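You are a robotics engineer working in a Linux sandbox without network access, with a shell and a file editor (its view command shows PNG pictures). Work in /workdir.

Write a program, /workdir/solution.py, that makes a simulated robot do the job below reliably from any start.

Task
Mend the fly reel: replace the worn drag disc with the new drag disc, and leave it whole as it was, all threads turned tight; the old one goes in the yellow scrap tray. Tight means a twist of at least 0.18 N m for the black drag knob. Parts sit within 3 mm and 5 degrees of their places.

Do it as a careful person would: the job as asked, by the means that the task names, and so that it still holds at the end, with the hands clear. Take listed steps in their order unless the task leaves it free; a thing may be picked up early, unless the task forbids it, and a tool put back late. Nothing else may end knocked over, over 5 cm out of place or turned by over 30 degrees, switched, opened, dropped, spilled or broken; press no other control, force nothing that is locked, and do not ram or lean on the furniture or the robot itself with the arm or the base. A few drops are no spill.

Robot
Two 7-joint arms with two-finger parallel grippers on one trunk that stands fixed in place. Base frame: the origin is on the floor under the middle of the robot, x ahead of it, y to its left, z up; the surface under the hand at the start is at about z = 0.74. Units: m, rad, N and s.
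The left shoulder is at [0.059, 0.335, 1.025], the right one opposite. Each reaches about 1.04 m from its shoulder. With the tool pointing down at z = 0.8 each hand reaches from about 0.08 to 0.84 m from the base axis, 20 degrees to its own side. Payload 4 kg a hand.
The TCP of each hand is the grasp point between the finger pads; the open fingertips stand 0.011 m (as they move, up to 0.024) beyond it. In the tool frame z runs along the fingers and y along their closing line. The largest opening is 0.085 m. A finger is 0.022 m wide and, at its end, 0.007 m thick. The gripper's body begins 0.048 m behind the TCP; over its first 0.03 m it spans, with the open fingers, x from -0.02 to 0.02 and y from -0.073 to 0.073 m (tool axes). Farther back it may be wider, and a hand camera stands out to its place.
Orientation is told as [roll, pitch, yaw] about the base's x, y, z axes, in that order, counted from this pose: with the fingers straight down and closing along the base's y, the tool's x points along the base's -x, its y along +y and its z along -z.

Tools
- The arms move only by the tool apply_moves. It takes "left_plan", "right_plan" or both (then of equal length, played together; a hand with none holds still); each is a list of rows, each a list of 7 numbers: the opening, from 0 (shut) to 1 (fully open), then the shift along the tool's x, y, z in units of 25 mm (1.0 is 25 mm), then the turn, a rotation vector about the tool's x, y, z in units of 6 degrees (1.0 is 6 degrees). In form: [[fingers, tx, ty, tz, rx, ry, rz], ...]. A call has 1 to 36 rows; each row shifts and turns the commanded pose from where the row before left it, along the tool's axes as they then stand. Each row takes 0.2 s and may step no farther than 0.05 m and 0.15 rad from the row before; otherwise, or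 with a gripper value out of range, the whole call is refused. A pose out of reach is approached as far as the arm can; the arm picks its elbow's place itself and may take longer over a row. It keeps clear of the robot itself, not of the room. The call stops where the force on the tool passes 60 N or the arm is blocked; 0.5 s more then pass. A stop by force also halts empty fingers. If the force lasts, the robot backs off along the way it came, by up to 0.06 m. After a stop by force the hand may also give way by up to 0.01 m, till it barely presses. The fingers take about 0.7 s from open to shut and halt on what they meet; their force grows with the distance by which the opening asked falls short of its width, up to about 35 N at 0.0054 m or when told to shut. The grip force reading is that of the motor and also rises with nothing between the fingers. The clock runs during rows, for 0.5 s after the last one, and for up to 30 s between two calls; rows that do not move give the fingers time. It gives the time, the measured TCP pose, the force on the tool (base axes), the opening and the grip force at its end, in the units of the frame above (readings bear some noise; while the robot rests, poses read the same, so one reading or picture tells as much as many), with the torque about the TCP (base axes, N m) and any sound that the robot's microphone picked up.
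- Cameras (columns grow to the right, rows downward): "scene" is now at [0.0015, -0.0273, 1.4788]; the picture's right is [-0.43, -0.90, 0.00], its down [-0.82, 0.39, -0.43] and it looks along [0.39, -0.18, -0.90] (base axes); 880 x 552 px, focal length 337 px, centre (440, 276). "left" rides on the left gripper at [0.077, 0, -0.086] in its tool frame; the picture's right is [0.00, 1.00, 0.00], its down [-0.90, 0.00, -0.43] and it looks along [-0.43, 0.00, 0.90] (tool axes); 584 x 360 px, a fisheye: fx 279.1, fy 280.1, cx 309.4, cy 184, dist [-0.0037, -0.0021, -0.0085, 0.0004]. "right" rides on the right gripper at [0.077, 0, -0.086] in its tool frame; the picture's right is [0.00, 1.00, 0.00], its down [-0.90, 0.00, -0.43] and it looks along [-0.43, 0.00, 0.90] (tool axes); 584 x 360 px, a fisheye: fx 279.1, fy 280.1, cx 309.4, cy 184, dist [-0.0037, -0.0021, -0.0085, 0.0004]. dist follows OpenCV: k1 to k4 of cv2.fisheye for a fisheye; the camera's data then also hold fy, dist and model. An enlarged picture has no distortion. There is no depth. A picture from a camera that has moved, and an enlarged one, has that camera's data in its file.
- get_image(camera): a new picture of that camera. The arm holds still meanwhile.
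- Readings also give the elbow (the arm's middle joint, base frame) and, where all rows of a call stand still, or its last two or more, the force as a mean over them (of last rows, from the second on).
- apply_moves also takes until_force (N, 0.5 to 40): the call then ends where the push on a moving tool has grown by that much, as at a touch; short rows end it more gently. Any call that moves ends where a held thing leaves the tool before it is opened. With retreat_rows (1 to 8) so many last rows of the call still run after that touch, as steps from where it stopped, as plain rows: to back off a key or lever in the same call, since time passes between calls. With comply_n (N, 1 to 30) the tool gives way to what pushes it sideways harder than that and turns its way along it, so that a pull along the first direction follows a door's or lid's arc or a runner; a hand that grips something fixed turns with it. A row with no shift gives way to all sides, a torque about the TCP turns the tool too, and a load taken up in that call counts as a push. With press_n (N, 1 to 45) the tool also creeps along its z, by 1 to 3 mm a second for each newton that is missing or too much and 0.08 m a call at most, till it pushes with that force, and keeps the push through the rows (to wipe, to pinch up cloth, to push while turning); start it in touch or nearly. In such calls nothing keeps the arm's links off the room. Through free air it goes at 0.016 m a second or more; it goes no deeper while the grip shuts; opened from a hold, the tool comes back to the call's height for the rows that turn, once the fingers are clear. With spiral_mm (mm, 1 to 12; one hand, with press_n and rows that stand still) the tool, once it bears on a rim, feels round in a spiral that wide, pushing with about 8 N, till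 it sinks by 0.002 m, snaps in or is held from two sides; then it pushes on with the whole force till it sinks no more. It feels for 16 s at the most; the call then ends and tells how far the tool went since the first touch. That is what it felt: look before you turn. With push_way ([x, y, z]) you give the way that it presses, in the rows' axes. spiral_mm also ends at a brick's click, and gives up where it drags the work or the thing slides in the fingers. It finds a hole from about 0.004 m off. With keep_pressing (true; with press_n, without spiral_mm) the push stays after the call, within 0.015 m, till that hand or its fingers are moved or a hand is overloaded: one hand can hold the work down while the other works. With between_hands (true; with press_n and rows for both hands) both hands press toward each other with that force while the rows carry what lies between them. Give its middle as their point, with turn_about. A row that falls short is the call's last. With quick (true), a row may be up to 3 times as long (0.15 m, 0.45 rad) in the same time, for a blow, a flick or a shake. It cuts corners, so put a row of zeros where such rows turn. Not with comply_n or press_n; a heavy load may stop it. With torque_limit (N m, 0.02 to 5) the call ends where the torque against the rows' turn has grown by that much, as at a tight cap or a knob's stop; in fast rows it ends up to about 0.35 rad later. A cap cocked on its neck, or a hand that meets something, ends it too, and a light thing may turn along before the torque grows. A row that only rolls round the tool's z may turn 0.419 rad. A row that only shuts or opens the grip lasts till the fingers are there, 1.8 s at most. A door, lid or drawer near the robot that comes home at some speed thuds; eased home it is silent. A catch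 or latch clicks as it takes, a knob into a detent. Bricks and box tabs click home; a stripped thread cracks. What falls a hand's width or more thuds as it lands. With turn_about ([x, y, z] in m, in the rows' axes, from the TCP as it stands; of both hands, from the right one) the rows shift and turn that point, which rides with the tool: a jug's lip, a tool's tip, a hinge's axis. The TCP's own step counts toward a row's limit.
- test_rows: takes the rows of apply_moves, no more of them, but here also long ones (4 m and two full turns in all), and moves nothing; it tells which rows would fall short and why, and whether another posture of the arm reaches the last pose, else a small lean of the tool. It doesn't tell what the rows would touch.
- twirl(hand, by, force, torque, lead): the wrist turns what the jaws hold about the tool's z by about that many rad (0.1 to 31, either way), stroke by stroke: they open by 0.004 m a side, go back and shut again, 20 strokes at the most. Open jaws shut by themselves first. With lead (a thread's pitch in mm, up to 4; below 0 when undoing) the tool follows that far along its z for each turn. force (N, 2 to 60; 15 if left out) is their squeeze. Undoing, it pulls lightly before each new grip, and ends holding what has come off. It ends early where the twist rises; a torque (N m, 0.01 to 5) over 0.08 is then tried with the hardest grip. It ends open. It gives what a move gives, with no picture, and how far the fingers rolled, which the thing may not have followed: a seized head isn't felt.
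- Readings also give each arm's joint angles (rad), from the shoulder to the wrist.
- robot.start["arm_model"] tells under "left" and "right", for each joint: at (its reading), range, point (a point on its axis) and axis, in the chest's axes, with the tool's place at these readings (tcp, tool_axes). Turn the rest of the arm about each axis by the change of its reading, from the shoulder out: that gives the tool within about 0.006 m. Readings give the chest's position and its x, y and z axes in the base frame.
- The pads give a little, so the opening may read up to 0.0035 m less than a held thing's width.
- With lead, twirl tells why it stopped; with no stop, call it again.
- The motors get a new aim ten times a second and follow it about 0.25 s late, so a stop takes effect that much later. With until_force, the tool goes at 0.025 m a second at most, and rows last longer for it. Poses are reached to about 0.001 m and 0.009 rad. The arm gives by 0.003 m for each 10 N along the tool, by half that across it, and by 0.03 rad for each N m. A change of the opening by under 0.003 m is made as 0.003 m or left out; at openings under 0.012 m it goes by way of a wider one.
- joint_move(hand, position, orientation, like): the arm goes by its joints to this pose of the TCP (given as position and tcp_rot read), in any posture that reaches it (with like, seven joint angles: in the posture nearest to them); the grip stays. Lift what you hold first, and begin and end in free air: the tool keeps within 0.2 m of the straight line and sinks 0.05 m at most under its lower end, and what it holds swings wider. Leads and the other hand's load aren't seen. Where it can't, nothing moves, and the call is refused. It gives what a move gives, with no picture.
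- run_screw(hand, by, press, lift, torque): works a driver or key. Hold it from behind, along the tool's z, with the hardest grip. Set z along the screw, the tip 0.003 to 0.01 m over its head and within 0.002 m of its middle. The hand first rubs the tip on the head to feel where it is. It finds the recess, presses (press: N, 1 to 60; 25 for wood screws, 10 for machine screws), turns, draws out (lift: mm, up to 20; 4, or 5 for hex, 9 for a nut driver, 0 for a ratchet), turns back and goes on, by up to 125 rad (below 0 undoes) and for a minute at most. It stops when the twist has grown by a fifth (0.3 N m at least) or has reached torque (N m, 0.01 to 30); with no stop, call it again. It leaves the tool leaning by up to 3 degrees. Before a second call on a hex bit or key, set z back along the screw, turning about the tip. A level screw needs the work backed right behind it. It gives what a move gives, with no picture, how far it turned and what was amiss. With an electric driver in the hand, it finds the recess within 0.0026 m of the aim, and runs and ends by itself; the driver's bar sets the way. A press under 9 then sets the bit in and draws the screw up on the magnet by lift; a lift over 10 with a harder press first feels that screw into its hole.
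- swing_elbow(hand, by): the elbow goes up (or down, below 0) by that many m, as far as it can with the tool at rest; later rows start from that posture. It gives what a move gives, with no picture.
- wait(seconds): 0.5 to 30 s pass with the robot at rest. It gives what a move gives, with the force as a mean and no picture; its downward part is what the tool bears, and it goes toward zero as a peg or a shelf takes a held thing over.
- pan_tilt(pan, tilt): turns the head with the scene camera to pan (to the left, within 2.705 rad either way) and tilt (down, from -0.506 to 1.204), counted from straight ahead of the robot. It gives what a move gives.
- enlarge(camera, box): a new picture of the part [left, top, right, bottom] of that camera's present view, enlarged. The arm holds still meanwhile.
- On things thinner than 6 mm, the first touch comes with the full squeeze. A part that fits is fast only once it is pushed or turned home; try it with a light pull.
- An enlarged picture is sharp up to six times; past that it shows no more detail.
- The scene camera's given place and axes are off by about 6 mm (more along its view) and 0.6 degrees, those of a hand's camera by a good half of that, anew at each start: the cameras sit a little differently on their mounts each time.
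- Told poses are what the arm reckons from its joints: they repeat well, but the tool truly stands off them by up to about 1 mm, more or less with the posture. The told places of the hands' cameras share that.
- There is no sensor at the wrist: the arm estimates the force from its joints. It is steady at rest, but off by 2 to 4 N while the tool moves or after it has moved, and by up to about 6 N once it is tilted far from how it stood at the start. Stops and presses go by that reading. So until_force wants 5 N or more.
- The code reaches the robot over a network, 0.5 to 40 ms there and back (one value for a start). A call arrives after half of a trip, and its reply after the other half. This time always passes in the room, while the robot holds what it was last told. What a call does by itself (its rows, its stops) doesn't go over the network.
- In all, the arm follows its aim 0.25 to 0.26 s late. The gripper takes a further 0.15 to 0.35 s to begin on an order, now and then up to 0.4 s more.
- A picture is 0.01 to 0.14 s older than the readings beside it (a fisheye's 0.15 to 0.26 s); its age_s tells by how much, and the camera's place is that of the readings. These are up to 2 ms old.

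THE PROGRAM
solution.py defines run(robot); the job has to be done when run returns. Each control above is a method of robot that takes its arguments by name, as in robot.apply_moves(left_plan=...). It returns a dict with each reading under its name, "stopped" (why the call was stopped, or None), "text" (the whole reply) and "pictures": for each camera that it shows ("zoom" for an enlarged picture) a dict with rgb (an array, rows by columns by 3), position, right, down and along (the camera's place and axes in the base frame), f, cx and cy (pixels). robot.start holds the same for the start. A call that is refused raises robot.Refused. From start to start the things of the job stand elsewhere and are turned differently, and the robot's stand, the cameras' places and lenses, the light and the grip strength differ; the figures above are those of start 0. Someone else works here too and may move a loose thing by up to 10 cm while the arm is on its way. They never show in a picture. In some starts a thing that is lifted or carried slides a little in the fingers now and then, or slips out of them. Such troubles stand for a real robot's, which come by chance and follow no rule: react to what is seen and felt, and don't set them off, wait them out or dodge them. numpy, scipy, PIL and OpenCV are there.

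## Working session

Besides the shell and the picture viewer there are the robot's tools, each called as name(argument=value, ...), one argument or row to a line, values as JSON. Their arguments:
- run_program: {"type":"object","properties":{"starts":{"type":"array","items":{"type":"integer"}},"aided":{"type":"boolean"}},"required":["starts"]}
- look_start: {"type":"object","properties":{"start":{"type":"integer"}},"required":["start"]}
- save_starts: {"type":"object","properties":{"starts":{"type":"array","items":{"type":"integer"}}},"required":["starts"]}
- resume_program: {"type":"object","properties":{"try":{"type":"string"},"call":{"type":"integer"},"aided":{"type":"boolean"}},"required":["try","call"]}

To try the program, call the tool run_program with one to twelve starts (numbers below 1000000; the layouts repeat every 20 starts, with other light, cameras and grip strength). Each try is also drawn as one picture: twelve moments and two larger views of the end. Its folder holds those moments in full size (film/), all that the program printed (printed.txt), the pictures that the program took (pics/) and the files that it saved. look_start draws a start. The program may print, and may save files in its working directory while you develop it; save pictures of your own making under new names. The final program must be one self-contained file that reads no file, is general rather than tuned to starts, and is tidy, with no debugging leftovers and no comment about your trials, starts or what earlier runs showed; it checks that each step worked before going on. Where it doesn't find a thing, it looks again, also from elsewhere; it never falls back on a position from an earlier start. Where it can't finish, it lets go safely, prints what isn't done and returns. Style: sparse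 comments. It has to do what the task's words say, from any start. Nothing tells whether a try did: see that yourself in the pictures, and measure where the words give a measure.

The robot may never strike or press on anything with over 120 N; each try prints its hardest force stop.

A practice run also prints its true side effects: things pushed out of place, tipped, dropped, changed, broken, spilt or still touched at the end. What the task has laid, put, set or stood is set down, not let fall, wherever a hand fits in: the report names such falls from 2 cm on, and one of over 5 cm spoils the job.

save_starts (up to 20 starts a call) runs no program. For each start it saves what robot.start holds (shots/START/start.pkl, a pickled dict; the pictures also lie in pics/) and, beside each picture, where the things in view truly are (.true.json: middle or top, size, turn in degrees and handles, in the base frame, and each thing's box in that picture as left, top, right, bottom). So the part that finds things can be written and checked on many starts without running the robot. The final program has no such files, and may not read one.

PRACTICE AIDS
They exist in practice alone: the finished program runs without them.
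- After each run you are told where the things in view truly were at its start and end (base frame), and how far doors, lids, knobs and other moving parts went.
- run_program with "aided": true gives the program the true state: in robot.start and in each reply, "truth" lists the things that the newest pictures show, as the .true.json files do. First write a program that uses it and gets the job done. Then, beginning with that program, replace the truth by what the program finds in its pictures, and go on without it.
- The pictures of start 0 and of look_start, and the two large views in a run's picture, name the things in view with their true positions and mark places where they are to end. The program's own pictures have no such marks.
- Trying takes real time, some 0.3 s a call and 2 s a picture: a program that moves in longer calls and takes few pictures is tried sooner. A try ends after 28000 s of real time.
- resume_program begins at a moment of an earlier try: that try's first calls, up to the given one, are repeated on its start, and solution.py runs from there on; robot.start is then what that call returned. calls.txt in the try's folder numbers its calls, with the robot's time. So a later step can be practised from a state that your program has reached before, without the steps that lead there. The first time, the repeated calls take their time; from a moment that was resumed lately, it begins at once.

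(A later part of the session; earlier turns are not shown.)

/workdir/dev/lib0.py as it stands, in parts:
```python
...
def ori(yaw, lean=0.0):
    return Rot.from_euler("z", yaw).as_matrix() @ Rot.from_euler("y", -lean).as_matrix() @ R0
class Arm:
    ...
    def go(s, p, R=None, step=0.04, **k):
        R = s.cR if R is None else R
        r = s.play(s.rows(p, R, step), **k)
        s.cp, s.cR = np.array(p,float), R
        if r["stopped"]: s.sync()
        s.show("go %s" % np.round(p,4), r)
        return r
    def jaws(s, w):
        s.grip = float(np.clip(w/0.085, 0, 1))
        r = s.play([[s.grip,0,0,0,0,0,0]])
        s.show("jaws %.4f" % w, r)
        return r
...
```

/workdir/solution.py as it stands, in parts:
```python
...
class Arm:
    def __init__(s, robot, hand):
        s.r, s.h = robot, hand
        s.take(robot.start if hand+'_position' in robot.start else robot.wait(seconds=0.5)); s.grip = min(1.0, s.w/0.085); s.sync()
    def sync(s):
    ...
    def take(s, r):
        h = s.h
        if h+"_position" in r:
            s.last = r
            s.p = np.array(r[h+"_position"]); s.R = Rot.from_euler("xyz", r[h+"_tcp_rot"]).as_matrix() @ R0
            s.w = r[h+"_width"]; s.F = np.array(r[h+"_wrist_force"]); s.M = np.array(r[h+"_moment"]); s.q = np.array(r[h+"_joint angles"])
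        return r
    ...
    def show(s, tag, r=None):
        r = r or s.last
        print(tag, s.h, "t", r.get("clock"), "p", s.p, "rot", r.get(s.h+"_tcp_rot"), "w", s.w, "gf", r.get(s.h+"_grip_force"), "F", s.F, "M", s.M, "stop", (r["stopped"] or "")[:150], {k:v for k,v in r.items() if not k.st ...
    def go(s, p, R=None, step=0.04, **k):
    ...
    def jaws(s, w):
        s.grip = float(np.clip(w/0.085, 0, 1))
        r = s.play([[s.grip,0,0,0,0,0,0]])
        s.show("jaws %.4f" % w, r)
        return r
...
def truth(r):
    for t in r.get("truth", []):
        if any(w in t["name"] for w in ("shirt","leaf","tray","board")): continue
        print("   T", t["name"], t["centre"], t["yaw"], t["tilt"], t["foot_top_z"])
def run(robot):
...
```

resume_program(
  try="007_start0",
  call=200,
  aided=true,
)

```text
start 0: the program ran to its end; ended at 613 s after 67 calls; force stops 0; side effects: reel knob is still touched; picture: runs/008_start0/film.png
truly, at the start (base frame, m): fly reel frame middle [0.538, 0.025, 0.774], turned -118.0 degrees; new drag disc middle [0.575, 0.19, 0.761], turned -90.0 degrees; gold reel spool middle [0.526, 0.032, 0.794], turned -118.0 degrees; black drag knob middle [0.526, 0.032, 0.814], turned -118.0 degrees; worn tray top [0.629, -0.199, 0.744], turned -70.0 degrees; yellow scrap tray middle [0.629, -0.199, 0.751], turned -70.0 degrees; reel parts board middle [0.61, 0.245, 0.751], turned -90.0 degrees; orange club t-shirt middle [0.689, -0.486, 0.779], its own corners (two of the hem, then the upper outer ends) [[0.592, -0.502, 0.746], [0.681, -0.519, 0.746], [0.762, -0.55, 0.745], [0.653, -0.405, 0.745]], the middle of its top edge [0.788, -0.449, 0.755], 21% lying open; fly reel leaflet middle [0.86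, -0.018, 0.873], turned -90.0 degrees; shirt basket middle [0.69, -0.49, 0.772], turned -90.0 degrees
truly, at the end (base frame, m): fly reel frame middle [0.537, 0.026, 0.774], turned -119.0 degrees; new drag disc middle [0.525, 0.033, 0.781], turned -125.0 degrees; brass pressure plate middle [0.525, 0.032, 0.79], turned -125.0 degrees; gold reel spool middle [0.525, 0.033, 0.794], turned -133.0 degrees; black drag knob middle [0.525, 0.032, 0.814], turned -124.0 degrees; worn drag disc middle [0.38, 0.0, 0.744], turned -90.0 degrees; worn tray top [0.629, -0.199, 0.744], turned -70.0 degrees; reel parts board middle [0.61, 0.245, 0.751], turned -90.0 degrees; yellow scrap tray middle [0.629, -0.199, 0.751], turned -70.0 degrees; fly reel leaflet middle [0.86, -0.018, 0.873], turned -90.0 degrees; orange club t-shirt middle [0.689, -0.486, 0.779], its own corners (two of the hem, then the upper outer ends) [[0.592, -0.502, 0.746], [0.681, -0.519, 0.746], [0.762, -0.55, 0.745], [0.653, -0.405, 0.745]], the middle of its top edge [0.788, -0.449, 0.755], 21% lying open; shirt basket middle [0.69, -0.49, 0.772], turned -90.0 degrees
ob -107.0 [0.525, 0.032, 0.814] frame -119.0 [0.537, 0.026, 0.774] spool -130.0
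go [0.5256 0.032  0.839 ] left t 606.0 p [0.5255 0.0323 0.839 ] rot [0.005, 0.0, 0.056] w 0.0292 gf 35.3 F [0.8 1.5 0.3] M [-0.13  0.01 -0.01] stop  {}
    knob -105.0 [0.525, 0.032, 0.814] frame -119.0 [0.537, 0.026, 0.774] spool -132.0
go [0.5256 0.032  0.839 ] left t 606.7 p [0.5256 0.0323 0.839 ] rot [0.005, 0.0, 0.009] w 0.0292 gf 35.1 F [ 0.5 -1.3  0. ] M [ 0.31 -0.01  0.13] stop  {}
    knob -108.0 [0.525, 0.032, 0.814] frame -119.0 [0.537, 0.026, 0.774] spool -132.0
go [0.5256 0.032  0.839 ] left t 607.4 p [0.5255 0.0323 0.8389] rot [0.005, 0.0, -0.045] w 0.0292 gf 34.7 F [ 1.5 -0.2  1. ] M [0.1  0.24 0.07] stop  {}
    knob -111.0 [0.525, 0.032, 0.814] frame -119.0 [0.537, 0.026, 0.774] spool -132.0
go [0.5256 0.032  0.839 ] left t 608.2 p [0.5255 0.0323 0.839 ] rot [0.005, 0.0, -0.106] w 0.0287 gf 34.8 F [ 0.4 -0.6 -0.2] M [ 0.07 -0.01  0.01] stop  {}
    knob -107.0 [0.525, 0.032, 0.814] frame -119.0 [0.537, 0.026, 0.774] spool -133.0
go [0.5256 0.032  0.839 ] left t 608.9 p [0.5255 0.0322 0.839 ] rot [0.005, 0.002, -0.15] w 0.0287 gf 35.7 F [ 0.   0.1 -0.6] M [ 0.14 -0.07 -0.05] stop  {}
    knob -109.0 [0.525, 0.032, 0.814] frame -119.0 [0.537, 0.026, 0.774] spool -133.0
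go [0.5256 0.032  0.839 ] left t 609.6 p [0.5255 0.0322 0.839 ] rot [0.005, 0.002, -0.203] w 0.0287 gf 35.2 F [ 0.5 -0.1 -0.7] M [ 0.02  0.05 -0.02] stop  {}
    knob -112.0 [0.525, 0.032, 0.814] frame -119.0 [0.537, 0.026, 0.774] spool -133.0
go [0.5256 0.032  0.839 ] left t 610.4 p [0.5255 0.0322 0.839 ] rot [0.005, 0.001, -0.257] w 0.0287 gf 34.4 F [ 0.3 -0.4  0.4] M [ 0.28  0.04 -0.13] stop  {}
    knob -115.0 [0.525, 0.032, 0.814] frame -119.0 [0.537, 0.026, 0.774] spool -133.0
go [0.5256 0.032  0.839 ] left t 611.1 p [0.5255 0.0322 0.839 ] rot [0.005, 0.002, -0.304] w 0.0287 gf 34.8 F [ 0.7 -1.9  0. ] M [ 0.39 -0.01  0.21] stop  {}
    knob -118.0 [0.525, 0.032, 0.814] frame -119.0 [0.537, 0.026, 0.774] spool -133.0
go [0.5256 0.032  0.839 ] left t 611.8 p [0.5255 0.0321 0.839 ] rot [0.005, 0.002, -0.365] w 0.0287 gf 35.0 F [ 0.7 -0.3  0.1] M [ 0.54 -0.12  0.16] stop  {}
    knob -121.0 [0.525, 0.032, 0.814] frame -119.0 [0.537, 0.026, 0.774] spool -133.0
go [0.5256 0.032  0.839 ] left t 612.6 p [0.5257 0.0324 0.839 ] rot [0.006, 0.002, -0.414] w 0.0287 gf 35.0 F [ 1.  -0.4 -0.6] M [0.27 0.16 0.12] stop  {}
    knob -124.0 [0.525, 0.032, 0.814] frame -119.0 [0.537, 0.026, 0.774] spool -133.0
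```

```bash
cd /workdir; cat runs/008_start0/printed.txt | sed 's/^go .*rot/rot/; s/w 0.0.*F /F /' | paste - - | cut -c1-250
```

```text
rot [0.002, 0.0, 0.005] F [ 0.7 -0.5  0. ] M [0.15 0.01 0.02] stop  {}	jaws 0.0000 left t 589.1 p [0.5259 0.0322 0.839 ] rot [0.002, 0.0, 0.005] F [ 0.3 -0.2  1.3] M [0.22 0.15 0.13] stop  {}
    knob -132.0 [0.525, 0.032, 0.814] frame -118.0 [0.538, 0.026, 0.774] spool -118.0	rot [0.002, 0.0, 0.101] F [ 0.8  0.1 -1.1] M [ 0.26  0.11 -0.04] stop  {}
    knob -127.0 [0.525, 0.032, 0.814] frame -118.0 [0.538, 0.026, 0.774] spool -118.0	rot [0.002, 0.0, 0.211] F [ 0.8  0.9 -1.3] M [-0.07  0.06 -0.19] stop  {}
    knob -120.0 [0.525, 0.032, 0.814] frame -118.0 [0.538, 0.026, 0.774] spool -118.0	rot [0.002, 0.0, 0.316] F [ 1.6  2.7 -1.4] M [-0.01 -0.01 -0.09] stop  {}
    knob -114.0 [0.525, 0.032, 0.814] frame -118.0 [0.538, 0.026, 0.774] spool -118.0	rot [0.002, 0.0, 0.417] F [ 1.3  1.8 -0.6] M [ 0.2   0.06 -0.02] stop  {}
    knob -108.0 [0.525, 0.032, 0.814] frame -118.0 [0.538, 0.026, 0.774] spool -118.0	rot [0.001, -0.002, 0.522] F [ 0.8  1.7 -0.6] M [ 0.22 -0.07 -0.05] stop  {}
    knob -102.0 [0.525, 0.032, 0.814] frame -118.0 [0.538, 0.026, 0.774] spool -118.0	rot [0.002, -0.002, 0.632] F [ 1.6  1.2 -0.2] M [0.31 0.09 0.14] stop  {}
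    knob -91.0 [0.525, 0.032, 0.814] frame -118.0 [0.538, 0.026, 0.774] spool -120.0	rot [0.004, -0.002, 0.735] F [ 2.   3.5 -0.4] M [-0.01 -0.02  0.04] stop  {}
    knob -86.0 [0.525, 0.032, 0.814] frame -118.0 [0.538, 0.026, 0.774] spool -120.0	rot [0.004, -0.003, 0.841] F [-1.1  2.7  0.9] M [ 0.21 -0.08 -0.04] stop  {}
    knob -80.0 [0.525, 0.032, 0.814] frame -118.0 [0.538, 0.026, 0.774] spool -120.0	rot [0.003, -0.004, 0.79] F [0.4 2.9 0.3] M [0.19 0.11 0.12] stop  {}
    knob -82.0 [0.525, 0.032, 0.814] frame -118.0 [0.538, 0.026, 0.774] spool -120.0	rot [0.004, -0.002, 0.738] F [-1.3  3.3  1. ] M [ 0.11 -0.09  0.01] stop  {}
    knob -86.0 [0.525, 0.032, 0.814] frame -118.0 [0.538, 0.026, 0.774] spool -120.0	rot [0.005, -0.003, 0.688] F [ 1.9  1.9 -0.8] M [0.22 0.03 0.11] stop  {}
    knob -88.0 [0.525, 0.032, 0.814] frame -118.0 [0.538, 0.026, 0.774] spool -120.0	rot [0.005, -0.002, 0.632] F [2.1 0.5 0.1] M [0.28 0.11 0.  ] stop  {}
    knob -92.0 [0.525, 0.032, 0.814] frame -118.0 [0.538, 0.026, 0.774] spool -120.0	rot [0.005, -0.004, 0.581] F [2.3 3.1 0.2] M [ 0.01  0.04 -0.02] stop  {}
    knob -95.0 [0.525, 0.032, 0.814] frame -118.0 [0.538, 0.026, 0.774] spool -120.0	rot [0.005, 0.0, 0.526] F [1.6 2.3 1. ] M [ 0.23 -0.05 -0.1 ] stop  {}
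    knob -96.0 [0.525, 0.032, 0.814] frame -118.0 [0.538, 0.026, 0.774] spool -120.0	rot [0.005, -0.003, 0.473] F [1.3 3.4 1.7] M [-0.11 -0.06  0.03] stop  {}
    knob -97.0 [0.525, 0.032, 0.814] frame -118.0 [0.537, 0.026, 0.774] spool -120.0	rot [0.005, -0.002, 0.424] F [2.1 1.4 0.2] M [0.61 0.02 0.03] stop  {}
    knob -98.0 [0.525, 0.032, 0.814] frame -118.0 [0.537, 0.026, 0.774] spool -124.0	rot [0.007, -0.002, 0.372] F [ 1.4  2.7 -0.2] M [ 0.18 -0.15  0.09] stop  {}
    knob -101.0 [0.525, 0.032, 0.814] frame -118.0 [0.537, 0.026, 0.774] spool -124.0	rot [0.005, -0.004, 0.316] F [ 2.   2.9 -0.6] M [ 0.31 -0.12  0.02] stop  {}
    knob -102.0 [0.525, 0.032, 0.814] frame -118.0 [0.537, 0.026, 0.774] spool -130.0	rot [0.007, -0.002, 0.265] F [ 1.   1.6 -0.3] M [ 0.33 -0.15  0.03] stop  {}
    knob -105.0 [0.525, 0.032, 0.814] frame -118.0 [0.537, 0.026, 0.774] spool -130.0	rot [0.005, -0.004, 0.213] F [ 1.5  2.1 -1. ] M [ 0.44  0.11 -0.03] stop  {}
    knob -104.0 [0.525, 0.032, 0.814] frame -119.0 [0.537, 0.026, 0.774] spool -130.0	rot [0.005, 0.0, 0.164] F [1.3 0.4 0.1] M [ 0.48 -0.13 -0.06] stop  {}
    knob -104.0 [0.525, 0.032, 0.814] frame -119.0 [0.537, 0.026, 0.774] spool -130.0	rot [0.005, 0.0, 0.11] F [2.2 2.  0.5] M [0.   0.06 0.03] stop  {}
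    knob -107.0 [0.525, 0.032, 0.814] frame -119.0 [0.537, 0.026, 0.774] spool -130.0	rot [0.005, 0.0, 0.056] F [0.8 1.5 0.3] M [-0.13  0.01 -0.01] stop  {}
    knob -105.0 [0.525, 0.032, 0.814] frame -119.0 [0.537, 0.026, 0.774] spool -132.0	rot [0.005, 0.0, 0.009] F [ 0.5 -1.3  0. ] M [ 0.31 -0.01  0.13] stop  {}
    knob -108.0 [0.525, 0.032, 0.814] frame -119.0 [0.537, 0.026, 0.774] spool -132.0	rot [0.005, 0.0, -0.045] F [ 1.5 -0.2  1. ] M [0.1  0.24 0.07] stop  {}
    knob -111.0 [0.525, 0.032, 0.814] frame -119.0 [0.537, 0.026, 0.774] spool -132.0	rot [0.005, 0.0, -0.106] F [ 0.4 -0.6 -0.2] M [ 0.07 -0.01  0.01] stop  {}
    knob -107.0 [0.525, 0.032, 0.814] frame -119.0 [0.537, 0.026, 0.774] spool -133.0	rot [0.005, 0.002, -0.15] F [ 0.   0.1 -0.6] M [ 0.14 -0.07 -0.05] stop  {}
    knob -109.0 [0.525, 0.032, 0.814] frame -119.0 [0.537, 0.026, 0.774] spool -133.0	rot [0.005, 0.002, -0.203] F [ 0.5 -0.1 -0.7] M [ 0.02  0.05 -0.02] stop  {}
    knob -112.0 [0.525, 0.032, 0.814] frame -119.0 [0.537, 0.026, 0.774] spool -133.0	rot [0.005, 0.001, -0.257] F [ 0.3 -0.4  0.4] M [ 0.28  0.04 -0.13] stop  {}
    knob -115.0 [0.525, 0.032, 0.814] frame -119.0 [0.537, 0.026, 0.774] spool -133.0	rot [0.005, 0.002, -0.304] F [ 0.7 -1.9  0. ] M [ 0.39 -0.01  0.21] stop  {}
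    knob -118.0 [0.525, 0.032, 0.814] frame -119.0 [0.537, 0.026, 0.774] spool -133.0	rot [0.005, 0.002, -0.365] F [ 0.7 -0.3  0.1] M [ 0.54 -0.12  0.16] stop  {}
    knob -121.0 [0.525, 0.032, 0.814] frame -119.0 [0.537, 0.026, 0.774] spool -133.0	rot [0.006, 0.002, -0.414] F [ 1.  -0.4 -0.6] M [0.27 0.16 0.12] stop  {}
    knob -124.0 [0.525, 0.032, 0.814] frame -119.0 [0.537, 0.026, 0.774] spool -133.0	
```

```bash
cd /workdir; cat dev/lib0.py - > solution.py <<'EOF'
def run(robot):
    L = Arm(robot, "left")
    c = np.array([0.5254,0.032,0.0]); yaw = np.radians(0)
    z = lambda h: c+[0,0,h]
    def kn():
        t = {t["name"]:t for t in L.last["truth"]} if 0 else {t["name"]:t for t in robot.get_image(camera="left")["truth"]}
        print("    knob", t["black drag knob"]["yaw"], t["black drag knob"]["centre"], "frame", t["fly reel frame"]["yaw"], t["fly reel frame"]["centre"], "spool", t["gold reel spool"]["yaw"])
    L.go(z(0.84), ori(yaw))
    L.jaws(0)
    kn()
    for i in range(26):
        yaw -= np.radians(3); L.go(z(0.84), ori(yaw)); kn()
EOF
```

```text
(no output)
```

resume_program(
  try="007_start0",
  call=200,
  aided=true,
)

```text
start 0: the program ran to its end; ended at 608 s after 55 calls; force stops 0; side effects: reel knob is still touched; picture: runs/009_start0/film.png
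truly, at the start (base frame, m): fly reel frame middle [0.538, 0.025, 0.774], turned -118.0 degrees; new drag disc middle [0.575, 0.19, 0.761], turned -90.0 degrees; gold reel spool middle [0.526, 0.032, 0.794], turned -118.0 degrees; black drag knob middle [0.526, 0.032, 0.814], turned -118.0 degrees; worn tray top [0.629, -0.199, 0.744], turned -70.0 degrees; yellow scrap tray middle [0.629, -0.199, 0.751], turned -70.0 degrees; reel parts board middle [0.61, 0.245, 0.751], turned -90.0 degrees; orange club t-shirt middle [0.689, -0.486, 0.779], its own corners (two of the hem, then the upper outer ends) [[0.592, -0.502, 0.746], [0.681, -0.519, 0.746], [0.762, -0.55, 0.745], [0.653, -0.405, 0.745]], the middle of its top edge [0.788, -0.449, 0.755], 21% lying open; fly reel leaflet middle [0.86, -0.018, 0.873], turned -90.0 degrees; shirt basket middle [0.69, -0.49, 0.772], turned -90.0 degrees
truly, at the end (base frame, m): fly reel frame middle [0.538, 0.026, 0.774], turned -119.0 degrees; new drag disc middle [0.526, 0.033, 0.781], turned -119.0 degrees; brass pressure plate middle [0.526, 0.032, 0.79], turned -119.0 degrees; gold reel spool middle [0.526, 0.032, 0.794], turned -119.0 degrees; black drag knob middle [0.525, 0.033, 0.814], turned -172.0 degrees; worn drag disc middle [0.38, 0.0, 0.744], turned -90.0 degrees; worn tray top [0.629, -0.199, 0.744], turned -70.0 degrees; reel parts board middle [0.61, 0.245, 0.751], turned -90.0 degrees; yellow scrap tray middle [0.629, -0.199, 0.751], turned -70.0 degrees; fly reel leaflet middle [0.86, -0.018, 0.873], turned -90.0 degrees; orange club t-shirt middle [0.689, -0.486, 0.779], its own corners (two of the hem, then the upper outer ends) [[0.592, -0.502, 0.746], [0.681, -0.519, 0.746], [0.762, -0.55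, 0.745], [0.653, -0.405, 0.745]], the middle of its top edge [0.788, -0.449, 0.755], 21% lying open; shirt basket middle [0.69, -0.49, 0.772], turned -90.0 degrees
  knob -167.0 [0.525, 0.032, 0.814] frame -118.0 [0.538, 0.026, 0.774] spool -118.0
go [0.5254 0.032  0.84  ] left t 601.5 p [0.5256 0.0317 0.8399] rot [0.003, -0.002, -0.866] w 0.0292 gf 35.1 F [-0.1 -1.1  0.2] M [ 0.29 -0.19  0.75] stop  {}
    knob -169.0 [0.525, 0.032, 0.814] frame -118.0 [0.538, 0.026, 0.774] spool -118.0
go [0.5254 0.032  0.84  ] left t 602.2 p [0.5257 0.0315 0.8399] rot [0.002, -0.003, -0.923] w 0.0292 gf 34.7 F [-0.1 -2.8 -0.9] M [0.03 0.12 0.75] stop  {}
    knob -171.0 [0.525, 0.032, 0.814] frame -118.0 [0.538, 0.026, 0.774] spool -118.0
go [0.5254 0.032  0.84  ] left t 603.0 p [0.5256 0.0317 0.8399] rot [0.0, 0.0, -0.977] w 0.0292 gf 34.5 F [-1.2 -3.3  0.4] M [0.25 0.   0.69] stop  {}
    knob -171.0 [0.525, 0.032, 0.814] frame -118.0 [0.538, 0.026, 0.774] spool -118.0
go [0.5254 0.032  0.84  ] left t 603.7 p [0.5256 0.0317 0.8399] rot [-0.002, -0.002, -1.025] w 0.0292 gf 35.0 F [-0.8 -3.8 -0.2] M [0.04 0.08 0.58] stop  {}
    knob -171.0 [0.525, 0.032, 0.814] frame -118.0 [0.538, 0.026, 0.774] spool -118.0
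go [0.5254 0.032  0.84  ] left t 604.4 p [0.5252 0.0321 0.8399] rot [0.0, -0.002, -1.082] w 0.0292 gf 34.9 F [-1.  -3.1  0.3] M [ 0.16 -0.02  0.45] stop  {}
    knob -171.0 [0.525, 0.032, 0.814] frame -118.0 [0.538, 0.026, 0.774] spool -118.0
go [0.5254 0.032  0.84  ] left t 605.1 p [0.5252 0.0321 0.8399] rot [0.002, -0.002, -1.14] w 0.0292 gf 34.9 F [-0.2 -2.6  0.4] M [ 0.31 -0.16  0.32] stop  {}
    knob -171.0 [0.525, 0.032, 0.814] frame -118.0 [0.538, 0.026, 0.774] spool -118.0
go [0.5254 0.032  0.84  ] left t 605.9 p [0.5251 0.0322 0.8399] rot [0.005, 0.0, -1.183] w 0.0287 gf 34.9 F [-1.  -0.8 -0.3] M [ 0.   -0.06  0.55] stop  {}
    knob -171.0 [0.525, 0.032, 0.814] frame -118.0 [0.538, 0.026, 0.774] spool -118.0
go [0.5254 0.032  0.84  ] left t 606.6 p [0.525 0.032 0.84 ] rot [0.005, -0.002, -1.236] w 0.0287 gf 34.9 F [-0.6 -0.7  0. ] M [0.12 0.04 0.6 ] stop  {}
    knob -172.0 [0.525, 0.032, 0.814] frame -118.0 [0.538, 0.026, 0.774] spool -118.0
go [0.5254 0.032  0.84  ] left t 607.4 p [0.525  0.0321 0.84  ] rot [0.005, 0.0, -1.283] w 0.0292 gf 34.5 F [-0.5 -0.7  1.2] M [0.1  0.1  0.76] stop  {}
    knob -172.0 [0.525, 0.032, 0.814] frame -118.0 [0.538, 0.026, 0.774] spool -118.0
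go [0.5254 0.032  0.84  ] left t 608.1 p [0.5252 0.0322 0.8401] rot [0.007, 0.0, -1.318] w 0.0292 gf 35.0 F [-2.2 -2.5  0. ] M [ 0.25 -0.23  0.57] stop  {}
    knob -172.0 [0.525, 0.033, 0.814] frame -119.0 [0.538, 0.026, 0.774] spool -119.0
```

```bash
cd /workdir; tail -n +2 runs/009_start0/printed.txt | sed 's/^go .*rot/rot/; s/gf .*F /F /' | paste - - | cut -c1-250
```

```text
jaws 0.0000 left t 589.1 p [0.5252 0.0321 0.8401] rot [0.004, 0.0, 0.0] w 0.0292 F [-0.1 -0.9  1.8] M [-0.08  0.04  0.03] stop  {}	    knob -132.0 [0.525, 0.032, 0.814] frame -118.0 [0.538, 0.026, 0.774] spool -118.0
rot [0.002, 0.0, -0.044] w 0.0292 F [ 0.2 -0.8 -1.3] M [0.39 0.04 0.22] stop  {}	    knob -134.0 [0.525, 0.032, 0.814] frame -118.0 [0.538, 0.026, 0.774] spool -118.0
rot [0.004, 0.0, -0.098] w 0.0292 F [-0.4  0.6 -0.8] M [-0.53  0.03  0.01] stop  {}	    knob -137.0 [0.525, 0.032, 0.814] frame -118.0 [0.538, 0.026, 0.774] spool -118.0
rot [0.004, 0.0, -0.146] w 0.0292 F [ 1.  -1.4 -1.3] M [ 0.35 -0.03  0.02] stop  {}	    knob -140.0 [0.525, 0.032, 0.814] frame -118.0 [0.538, 0.026, 0.774] spool -118.0
rot [0.003, -0.002, -0.197] w 0.0292 F [0.5 0.3 0.7] M [0.43 0.14 0.5 ] stop  {}	    knob -143.0 [0.525, 0.032, 0.814] frame -118.0 [0.538, 0.026, 0.774] spool -118.0
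rot [0.003, -0.002, -0.251] w 0.0292 F [-0.4 -2.2 -1. ] M [ 0.57 -0.15  0.24] stop  {}	    knob -146.0 [0.525, 0.032, 0.814] frame -118.0 [0.538, 0.026, 0.774] spool -118.0
rot [0.005, -0.002, -0.3] w 0.0292 F [-0.3 -0.4 -0.6] M [-0.19  0.05  0.55] stop  {}	    knob -148.0 [0.525, 0.032, 0.814] frame -118.0 [0.538, 0.026, 0.774] spool -118.0
rot [0.0, -0.002, -0.353] w 0.0292 F [ 1.4  0.1 -0.8] M [-0.25  0.05  0.46] stop  {}	    knob -148.0 [0.525, 0.032, 0.814] frame -118.0 [0.538, 0.026, 0.774] spool -118.0
rot [0.002, -0.002, -0.403] w 0.0292 F [ 0.1 -1.9  0.6] M [ 0.39 -0.01  0.34] stop  {}	    knob -150.0 [0.525, 0.032, 0.814] frame -118.0 [0.538, 0.026, 0.774] spool -118.0
rot [0.002, -0.002, -0.454] w 0.0287 F [ 2.  -0.8 -0.1] M [0.1  0.27 0.56] stop  {}	    knob -152.0 [0.525, 0.032, 0.814] frame -118.0 [0.538, 0.026, 0.774] spool -118.0
rot [0.004, -0.002, -0.506] w 0.0287 F [ 0.1 -1.4  0. ] M [0.12 0.   0.54] stop  {}	    knob -154.0 [0.525, 0.032, 0.814] frame -118.0 [0.538, 0.026, 0.774] spool -118.0
rot [0.003, -0.002, -0.558] w 0.0287 F [-0.4 -1.6 -0.6] M [ 0.24 -0.07  0.53] stop  {}	    knob -156.0 [0.525, 0.032, 0.814] frame -118.0 [0.538, 0.026, 0.774] spool -118.0
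rot [0.005, -0.002, -0.606] w 0.0287 F [ 1.3 -0.7  0. ] M [-0.14  0.22  0.58] stop  {}	    knob -158.0 [0.525, 0.032, 0.814] frame -118.0 [0.538, 0.026, 0.774] spool -118.0
rot [0.004, -0.002, -0.661] w 0.0287 F [ 0.3 -0.9 -0.7] M [ 0.08 -0.01  0.66] stop  {}	    knob -161.0 [0.525, 0.032, 0.814] frame -118.0 [0.538, 0.026, 0.774] spool -118.0
rot [0.004, -0.002, -0.714] w 0.0287 F [-0.9 -0.9  0.5] M [ 0.23 -0.2   0.4 ] stop  {}	    knob -163.0 [0.525, 0.032, 0.814] frame -118.0 [0.538, 0.026, 0.774] spool -118.0
rot [0.004, -0.002, -0.761] w 0.0287 F [ 0.6 -0.2  1.1] M [-0.05  0.48  0.51] stop  {}	    knob -165.0 [0.525, 0.032, 0.814] frame -118.0 [0.538, 0.026, 0.774] spool -118.0
rot [0.004, -0.002, -0.817] w 0.0292 F [ 0.2 -1.7 -0.3] M [0.3  0.13 0.85] stop  {}	    knob -167.0 [0.525, 0.032, 0.814] frame -118.0 [0.538, 0.026, 0.774] spool -118.0
rot [0.003, -0.002, -0.866] w 0.0292 F [-0.1 -1.1  0.2] M [ 0.29 -0.19  0.75] stop  {}	    knob -169.0 [0.525, 0.032, 0.814] frame -118.0 [0.538, 0.026, 0.774] spool -118.0
rot [0.002, -0.003, -0.923] w 0.0292 F [-0.1 -2.8 -0.9] M [0.03 0.12 0.75] stop  {}	    knob -171.0 [0.525, 0.032, 0.814] frame -118.0 [0.538, 0.026, 0.774] spool -118.0
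rot [0.0, 0.0, -0.977] w 0.0292 F [-1.2 -3.3  0.4] M [0.25 0.   0.69] stop  {}	    knob -171.0 [0.525, 0.032, 0.814] frame -118.0 [0.538, 0.026, 0.774] spool -118.0
rot [-0.002, -0.002, -1.025] w 0.0292 F [-0.8 -3.8 -0.2] M [0.04 0.08 0.58] stop  {}	    knob -171.0 [0.525, 0.032, 0.814] frame -118.0 [0.538, 0.026, 0.774] spool -118.0
rot [0.0, -0.002, -1.082] w 0.0292 F [-1.  -3.1  0.3] M [ 0.16 -0.02  0.45] stop  {}	    knob -171.0 [0.525, 0.032, 0.814] frame -118.0 [0.538, 0.026, 0.774] spool -118.0
rot [0.002, -0.002, -1.14] w 0.0292 F [-0.2 -2.6  0.4] M [ 0.31 -0.16  0.32] stop  {}	    knob -171.0 [0.525, 0.032, 0.814] frame -118.0 [0.538, 0.026, 0.774] spool -118.0
rot [0.005, 0.0, -1.183] w 0.0287 F [-1.  -0.8 -0.3] M [ 0.   -0.06  0.55] stop  {}	    knob -171.0 [0.525, 0.032, 0.814] frame -118.0 [0.538, 0.026, 0.774] spool -118.0
rot [0.005, -0.002, -1.236] w 0.0287 F [-0.6 -0.7  0. ] M [0.12 0.04 0.6 ] stop  {}	    knob -172.0 [0.525, 0.032, 0.814] frame -118.0 [0.538, 0.026, 0.774] spool -118.0
rot [0.005, 0.0, -1.283] w 0.0292 F [-0.5 -0.7  1.2] M [0.1  0.1  0.76] stop  {}	    knob -172.0 [0.525, 0.032, 0.814] frame -118.0 [0.538, 0.026, 0.774] spool -118.0
rot [0.007, 0.0, -1.318] w 0.0292 F [-2.2 -2.5  0. ] M [ 0.25 -0.23  0.57] stop  {}	    knob -172.0 [0.525, 0.033, 0.814] frame -119.0 [0.538, 0.026, 0.774] spool -119.0
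```

```bash
cd /workdir; cat > dev/aided.py <<'EOF'
import numpy as np, pickle
from scipy.spatial.transform import Rotation as Rot
np.set_printoptions(precision=4, suppress=True, linewidth=200)
R0 = np.diag([-1.0, 1.0, -1.0])
UP = np.array([0,0,1.0])
def ori(yaw, lean=0.0):
    return Rot.from_euler("z", yaw).as_matrix() @ Rot.from_euler("y", lean).as_matrix() @ R0
def wrap(a): return (a+np.pi)%(2*np.pi)-np.pi
def tip(w): return 0.011+np.sqrt(0.05715**2-(0.03716-(0.085-w)/2)**2)-0.04342
LOG=[]
class Lost(Exception): pass
class Arm:
    def __init__(s, robot, hand):
        s.r, s.h = robot, hand
        s.side = 1 if hand=="left" else -1
        s.sh = np.array([0.059,0.335*s.side,1.025])
        s.take(robot.start); s.grip = 1.0; s.sync()
    def sync(s):
        s.cp, s.cR = s.p.copy(), s.R.copy()
    def take(s, r):
        h = s.h
        s.last = r
        s.p = np.array(r[h+"_position"]); s.R = Rot.from_euler("xyz", r[h+"_tcp_rot"]).as_matrix() @ R0
        s.w = r[h+"_width"]; s.F = np.array(r[h+"_wrist_force"]); s.M = np.array(r[h+"_moment"]); s.q = np.array(r[h+"_joint angles"])
        return r
    def stretch(s, p):
        return np.linalg.norm(np.array(p)+0.3095*UP-s.sh)
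    def show(s, tag, r=None):
        r = r or s.last
        print(tag, s.h, "t", r.get("clock"), "p", s.p, "rot", r.get(s.h+"_tcp_rot"), "w", s.w, "F", s.F, "Mz", s.M[2], "q3,7", s.q[[2,6]], (r["stopped"] or "")[:200],{k:v for k,v in r.items() if not k.startswith(("left_","right_","chest","head","stopped")) and "allow" not in k and k not in ("text","stopped","clock","truth","pictures")})
    def go(s, p, yaw=None, step=0.035, **k):
        p = np.array(p, float)
        A = s.cR @ R0
        y0 = np.arctan2(A[1,0],A[0,0])
        az = np.arctan2(*(s.cp-s.sh)[1::-1])
        est = az+np.pi-s.q[6]
        y0 = est+wrap(y0-est)
        y1 = y0 if yaw is None else np.pi+wrap(yaw-np.pi)
        t0 = Rot.from_matrix(ori(y0).T @ s.cR).as_rotvec()
        d = p-s.cp
        n = int(max(1, np.ceil(np.linalg.norm(d)/step), np.ceil((abs(y1-y0)+np.linalg.norm(t0))/0.14)))
        Rs = [ori(y0+(y1-y0)*i/n) @ Rot.from_rotvec(t0*(1-i/n)).as_matrix() for i in range(n+1)]
        rows = [[float(v) for v in (s.grip, *(a.T@d/n/0.025), *(Rot.from_matrix(a.T@b).as_rotvec()/np.radians(6)))] for a,b in zip(Rs,Rs[1:])]
        for i in range(0, n, 36):
            r = s.take(s.r.apply_moves(**{s.h+"_plan": rows[i:i+36]}, **k))
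            if r["stopped"]: break
        s.show("go %s" % np.round(p,4), r)
        s.cR = Rs[-1]
        if r["stopped"]:
            u = d/np.linalg.norm(d); s.cp = s.cp+u*((s.p-s.cp)@u)
            if "changed by as much" not in r["stopped"]: s.sync(); print("!!!!", r["stopped"])
        else:
            s.cp = p+0.3*(s.p-p)
            s.cR = s.cR @ Rot.from_rotvec(0.3*Rot.from_matrix(s.cR.T@s.R).as_rotvec()).as_matrix()
            if np.linalg.norm(s.p-p)>0.003: print("!!!! short"); s.sync()
        return r
    def jaws(s, w):
        s.grip = float(np.clip(w/0.085, 0, 1))
        r = s.take(s.r.apply_moves(**{s.h+"_plan": [[s.grip,0,0,0,0,0,0]]}))
        s.show("jaws %.4f" % w, r)
    def log(s, tag, r):
        p = list(r["pictures"].values())[0]
        LOG.append(dict(tag=tag, hand=s.h, p=s.p.copy(), R=s.R.copy(), w=s.w, pic=p, truth=r.get("truth")))
        return {t["name"]:t for t in r.get("truth") or []}
    def fish(s, tag):
        return s.log(tag, s.r.get_image(camera=s.h))
    def zoom(s, tag, X, rad):
        a = s.R @ np.array([-0.4315,0,0.9021]); ri = s.R @ np.array([0,1.,0]); dn = s.R @ np.array([-0.9021,0,-0.4315])
        d = np.asarray(X) - (s.p + s.R @ np.array([0.077,0,-0.086]))
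        x,y,z = d@ri, d@dn, d@a
        th = np.arctan2(np.hypot(x,y), z); k = th/max(np.hypot(x,y),1e-9)
        u,v = 309.4+279.1*x*k, 184+280.1*y*k
        half = 279*np.arctan(rad/np.linalg.norm(d))
        box=[int(max(0,u-half)),int(max(0,v-half*0.6)),int(min(584,u+half)),int(min(360,v+half*0.6))]
        return s.log(tag, s.r.enlarge(camera=s.h, box=box))
NAME = dict(knob="black drag knob", spool="gold reel spool", plate="brass pressure plate", worn="worn drag disc", new="new drag disc", tray="yellow scrap tray", frame="fly reel frame")
W = dict(knob=.029, spool=.06, plate=.037, worn=.042, new=.042)
H = dict(knob=.024, spool=.025, plate=.008, worn=.009, new=.009)
TIP = dict(knob=.013, spool=.007, plate=.001, worn=.001, new=.001)
SEAT = dict(knob=.062, spool=.037, plate=.046, worn=.037, new=.037)
def foot(t): return np.array([*t["centre"][:2], t["foot_top_z"][0]])
class Job:
    def __init__(s, robot):
        s.r = robot; s.L = Arm(robot,"left"); s.Rr = Arm(robot,"right"); s.at = {}
    def scene(s, tag):
        s.L.log(tag+" wide", s.r.get_image(camera="scene"))
        T = s.L.log(tag, s.r.enlarge(camera="scene", box=[280,160,600,360]))
        for k,n in NAME.items():
            if n in T: s.note(k,T[n])
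        return T
    def note(s,k,t):
        f = foot(t)
        if k in s.at and np.linalg.norm(f-s.at[k])>0.004: print("!!!! moved",k,s.at[k],f,t["tilt"],t["yaw"])
        s.at[k]=f
        if k=="frame": s.yaw = np.radians(t["yaw"]+270)
    def rest(s,a):
        a.go([*a.cp[:2], max(a.cp[2],0.90)]); a.go([0.40,0.42*a.side,0.98],np.pi)
    def look(s,a,k,yaw):
        for i in range(3):
            f = s.at[k].copy()
            back = ori(yaw)[:,0]*-0.025
            a.go(f*[1,1,0]+back+[0,0,max(f[2]+H[k]+0.075,0.86)],yaw)
            T = a.fish("wide "+k)
            a.zoom("near "+k, f+H[k]*UP, W[k]/2+0.015)
            for kk,n in NAME.items():
                if n in T: s.note(kk,T[n])
            if np.linalg.norm(f-s.at[k])<0.005: return T[NAME[k]]
    def pick(s,a,k,yaw):
        a.jaws(min(0.085,W[k]+0.016))
        t = s.look(a,k,yaw)
        if t["tilt"]>10: raise RuntimeError("tilted %s"%t)
        f = s.at[k]
        g = f+(TIP[k]+tip(W[k]))*UP
        a.go(g+0.03*UP,yaw)
        a.go(g,yaw,step=0.005,until_force=8)
        a.jaws(0)
        s.lift(a,k)
    def lift(s,a,k):
        a.go([*a.cp[:2],0.82+TIP[k]+tip(W[k])],step=0.015)
        s.held(a,k)
    def held(s,a,k):
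        T = a.zoom("held "+k, a.p-(TIP[k]+tip(W[k])-H[k])*UP, W[k]/2+0.015)
        t = T.get(NAME[k])
        if t: print("   in hand",k,a.R.T@(foot(t)-a.p),"nominal",TIP[k]+tip(W[k]),"tilt",t["tilt"])
        if a.w < W[k]-0.006 or not t or np.linalg.norm(foot(t)-a.p)>0.055:
            raise Lost()
        return foot(t)-a.p
    def put(s,a,k,P,yaw):
        a.go([*P[:2],a.cp[2]],yaw)
        off = s.held(a,k)
        a.go(P-off+0.008*UP,yaw)
        a.go(P-off-0.006*UP,yaw,step=0.002,until_force=5)
        if a.w < W[k]-0.006: raise Lost()
        a.jaws(min(0.085,W[k]+0.012))
        a.go([*a.cp[:2],0.87])
        s.at[k]=P
    def mount(s,a,k):
        back = ori(s.yaw)[:,0]*-0.035
        a.go([*(s.axis+back)[:2],0.83+TIP[k]+tip(W[k])],s.yaw)
        T = a.zoom("reel for "+k, s.axis+0.785*UP, 0.05)
        s.note("frame",T[NAME["frame"]])
        s.axis = (s.at["frame"]+ori(s.yaw)[:,0]*-0.0137)*[1,1,0]
        off = s.held(a,k)
        P = s.axis+(0.74+SEAT[k])*UP
        a.go([*(P-off)[:2],a.cp[2]],s.yaw)
        a.go([*(P-off)[:2],0.817-off[2]],s.yaw)
        a.go(P-off-0.004*UP,s.yaw,step=0.002,until_force=6)
        if a.w < W[k]-0.006: raise Lost()
        print("   seat error",k,(a.p+off-P))
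        s.at[k]=P
        if k!="knob":
            a.jaws(min(0.085,W[k]+0.012))
            a.go([*a.cp[:2],0.87])
            a.zoom("seated "+k,P+H[k]*UP,0.045)
    def carry(s,a,k,yaw,fn,have=False):
        for i in range(3):
            try:
                if not have: s.pick(a,k,yaw)
                return fn()
            except Lost:
                have=False
                print("!!!! lost",k)
                a.fish("lost "+k); a.jaws(0.085); s.rest(a); s.scene("after loss")
    def work(s):
        L,Rr = s.L,s.Rr
        s.r.pan_tilt(pan=0.0,tilt=0.9)
        s.rest(L); s.rest(Rr)
        s.scene("survey")
        s.axis = s.at["spool"]*[1,1,0]
        a,b = (L,Rr) if L.stretch(s.axis+0.88*UP)<max(0.70,Rr.stretch(s.axis+0.88*UP)) else (Rr,L)
        print("main",a.h,a.stretch(s.axis+0.88*UP))
        s.look(a,"spool",s.yaw); s.axis = s.at["spool"]*[1,1,0]
        for dy,z,back in ((1.5,0.87,0.02),(-1.5,0.87,0.02),(0,0.93,0.05)):
            y = s.yaw+dy
            a.go(s.axis+z*UP-ori(y)[:,0]*back,y)
            a.zoom("calib",s.axis+0.802*UP,0.042)
        s.look(a,"knob",s.yaw); s.axis = s.at["spool"]*[1,1,0]
        a.jaws(0)
        a.go(s.axis+0.862*UP,s.yaw)
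        a.go(s.axis+0.84*UP,s.yaw,step=0.002,until_force=5)
        a.go(s.axis+0.865*UP,s.yaw)
        a.jaws(0.045)
        rolled=0
        for i in range(6):
            a.go(s.axis+(0.839+rolled/6283)*UP,None,step=0.01)
            r = a.take(s.r.twirl(hand=a.h,by=-13,lead=-1.0,force=30)); a.show("twirl"); a.sync(); a.grip=a.w/0.085
            rolled -= r["fingers rolled"]
            if r["stopped"]: break
        a.grip=0
        fw = ori(s.yaw)[:,0]; sd = np.array([-fw[1],fw[0],0])
        spot = lambda u: s.axis+0.74*UP-0.135*fw+u*sd
        s.lift(a,"knob")
        s.carry(a,"knob",s.yaw,lambda: s.put(a,"knob",spot(0.085*a.side),s.yaw),have=True)
        s.carry(a,"spool",s.yaw,lambda: s.put(a,"spool",spot(0),s.yaw))
        s.at["plate"]=s.axis+0.786*UP; s.at["worn"]=s.axis+0.777*UP
        s.carry(a,"plate",s.yaw,lambda: s.put(a,"plate",spot(-0.085*a.side),s.yaw))
        relay = s.axis*[1,0,0]+0.74*UP-[0.05,0,0]+[0,-0.19,0]
        def tray(h):
            h.go([*(s.at["tray"][:2]-[0.04,0]),0.88],np.pi)
            T = h.fish("wide tray"); s.note("tray",T[NAME["tray"]])
            s.put(h,"worn",s.at["tray"]+[-0.015,0,0.004],np.pi)
            h.zoom("in tray",s.at["worn"],0.08)
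        if a.stretch(s.at["tray"]+[-0.015,0,0.12])<0.725:
            s.carry(a,"worn",s.yaw,lambda: tray(a))
        else:
            relay = np.array([s.axis[0]-0.1,s.axis[1]-0.19,0.74])
            s.carry(a,"worn",s.yaw,lambda: s.put(a,"worn",relay,np.pi))
            s.rest(a)
            s.carry(b,"worn",np.pi,lambda: tray(b))
            s.rest(b)
        if a.stretch(s.at["new"]+0.1*UP)>0.725:
            relay = np.array([s.axis[0]-0.1,s.axis[1]+0.19,0.74])
            s.rest(a)
            s.carry(b,"new",np.pi,lambda: s.put(b,"new",relay,np.pi))
            s.rest(b)
        for k in ("new","plate","spool","knob"):
            s.carry(a,k,s.yaw,lambda: s.mount(a,k))
        rolled=0
        for i in range(6):
            r = a.take(s.r.twirl(hand=a.h,by=13,lead=1.0,force=30,torque=0.4)); a.show("twirl"); a.sync(); a.grip=a.w/0.085
            rolled += r["fingers rolled"]
            if r["stopped"]: break
            a.go(s.axis+max(0.839,0.845-rolled/6283)*UP,None,step=0.01)
        a.go(s.axis+0.87*UP)
        s.look(a,"knob",s.yaw)
        s.rest(a)
        s.scene("end")
def run(robot):
    try:
        Job(robot).work()
    finally:
        pickle.dump(LOG, open("log.pkl","wb"))
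EOF
cp dev/aided.py solution.py; python3 -c "import solution"
```

```text
(no output)
```

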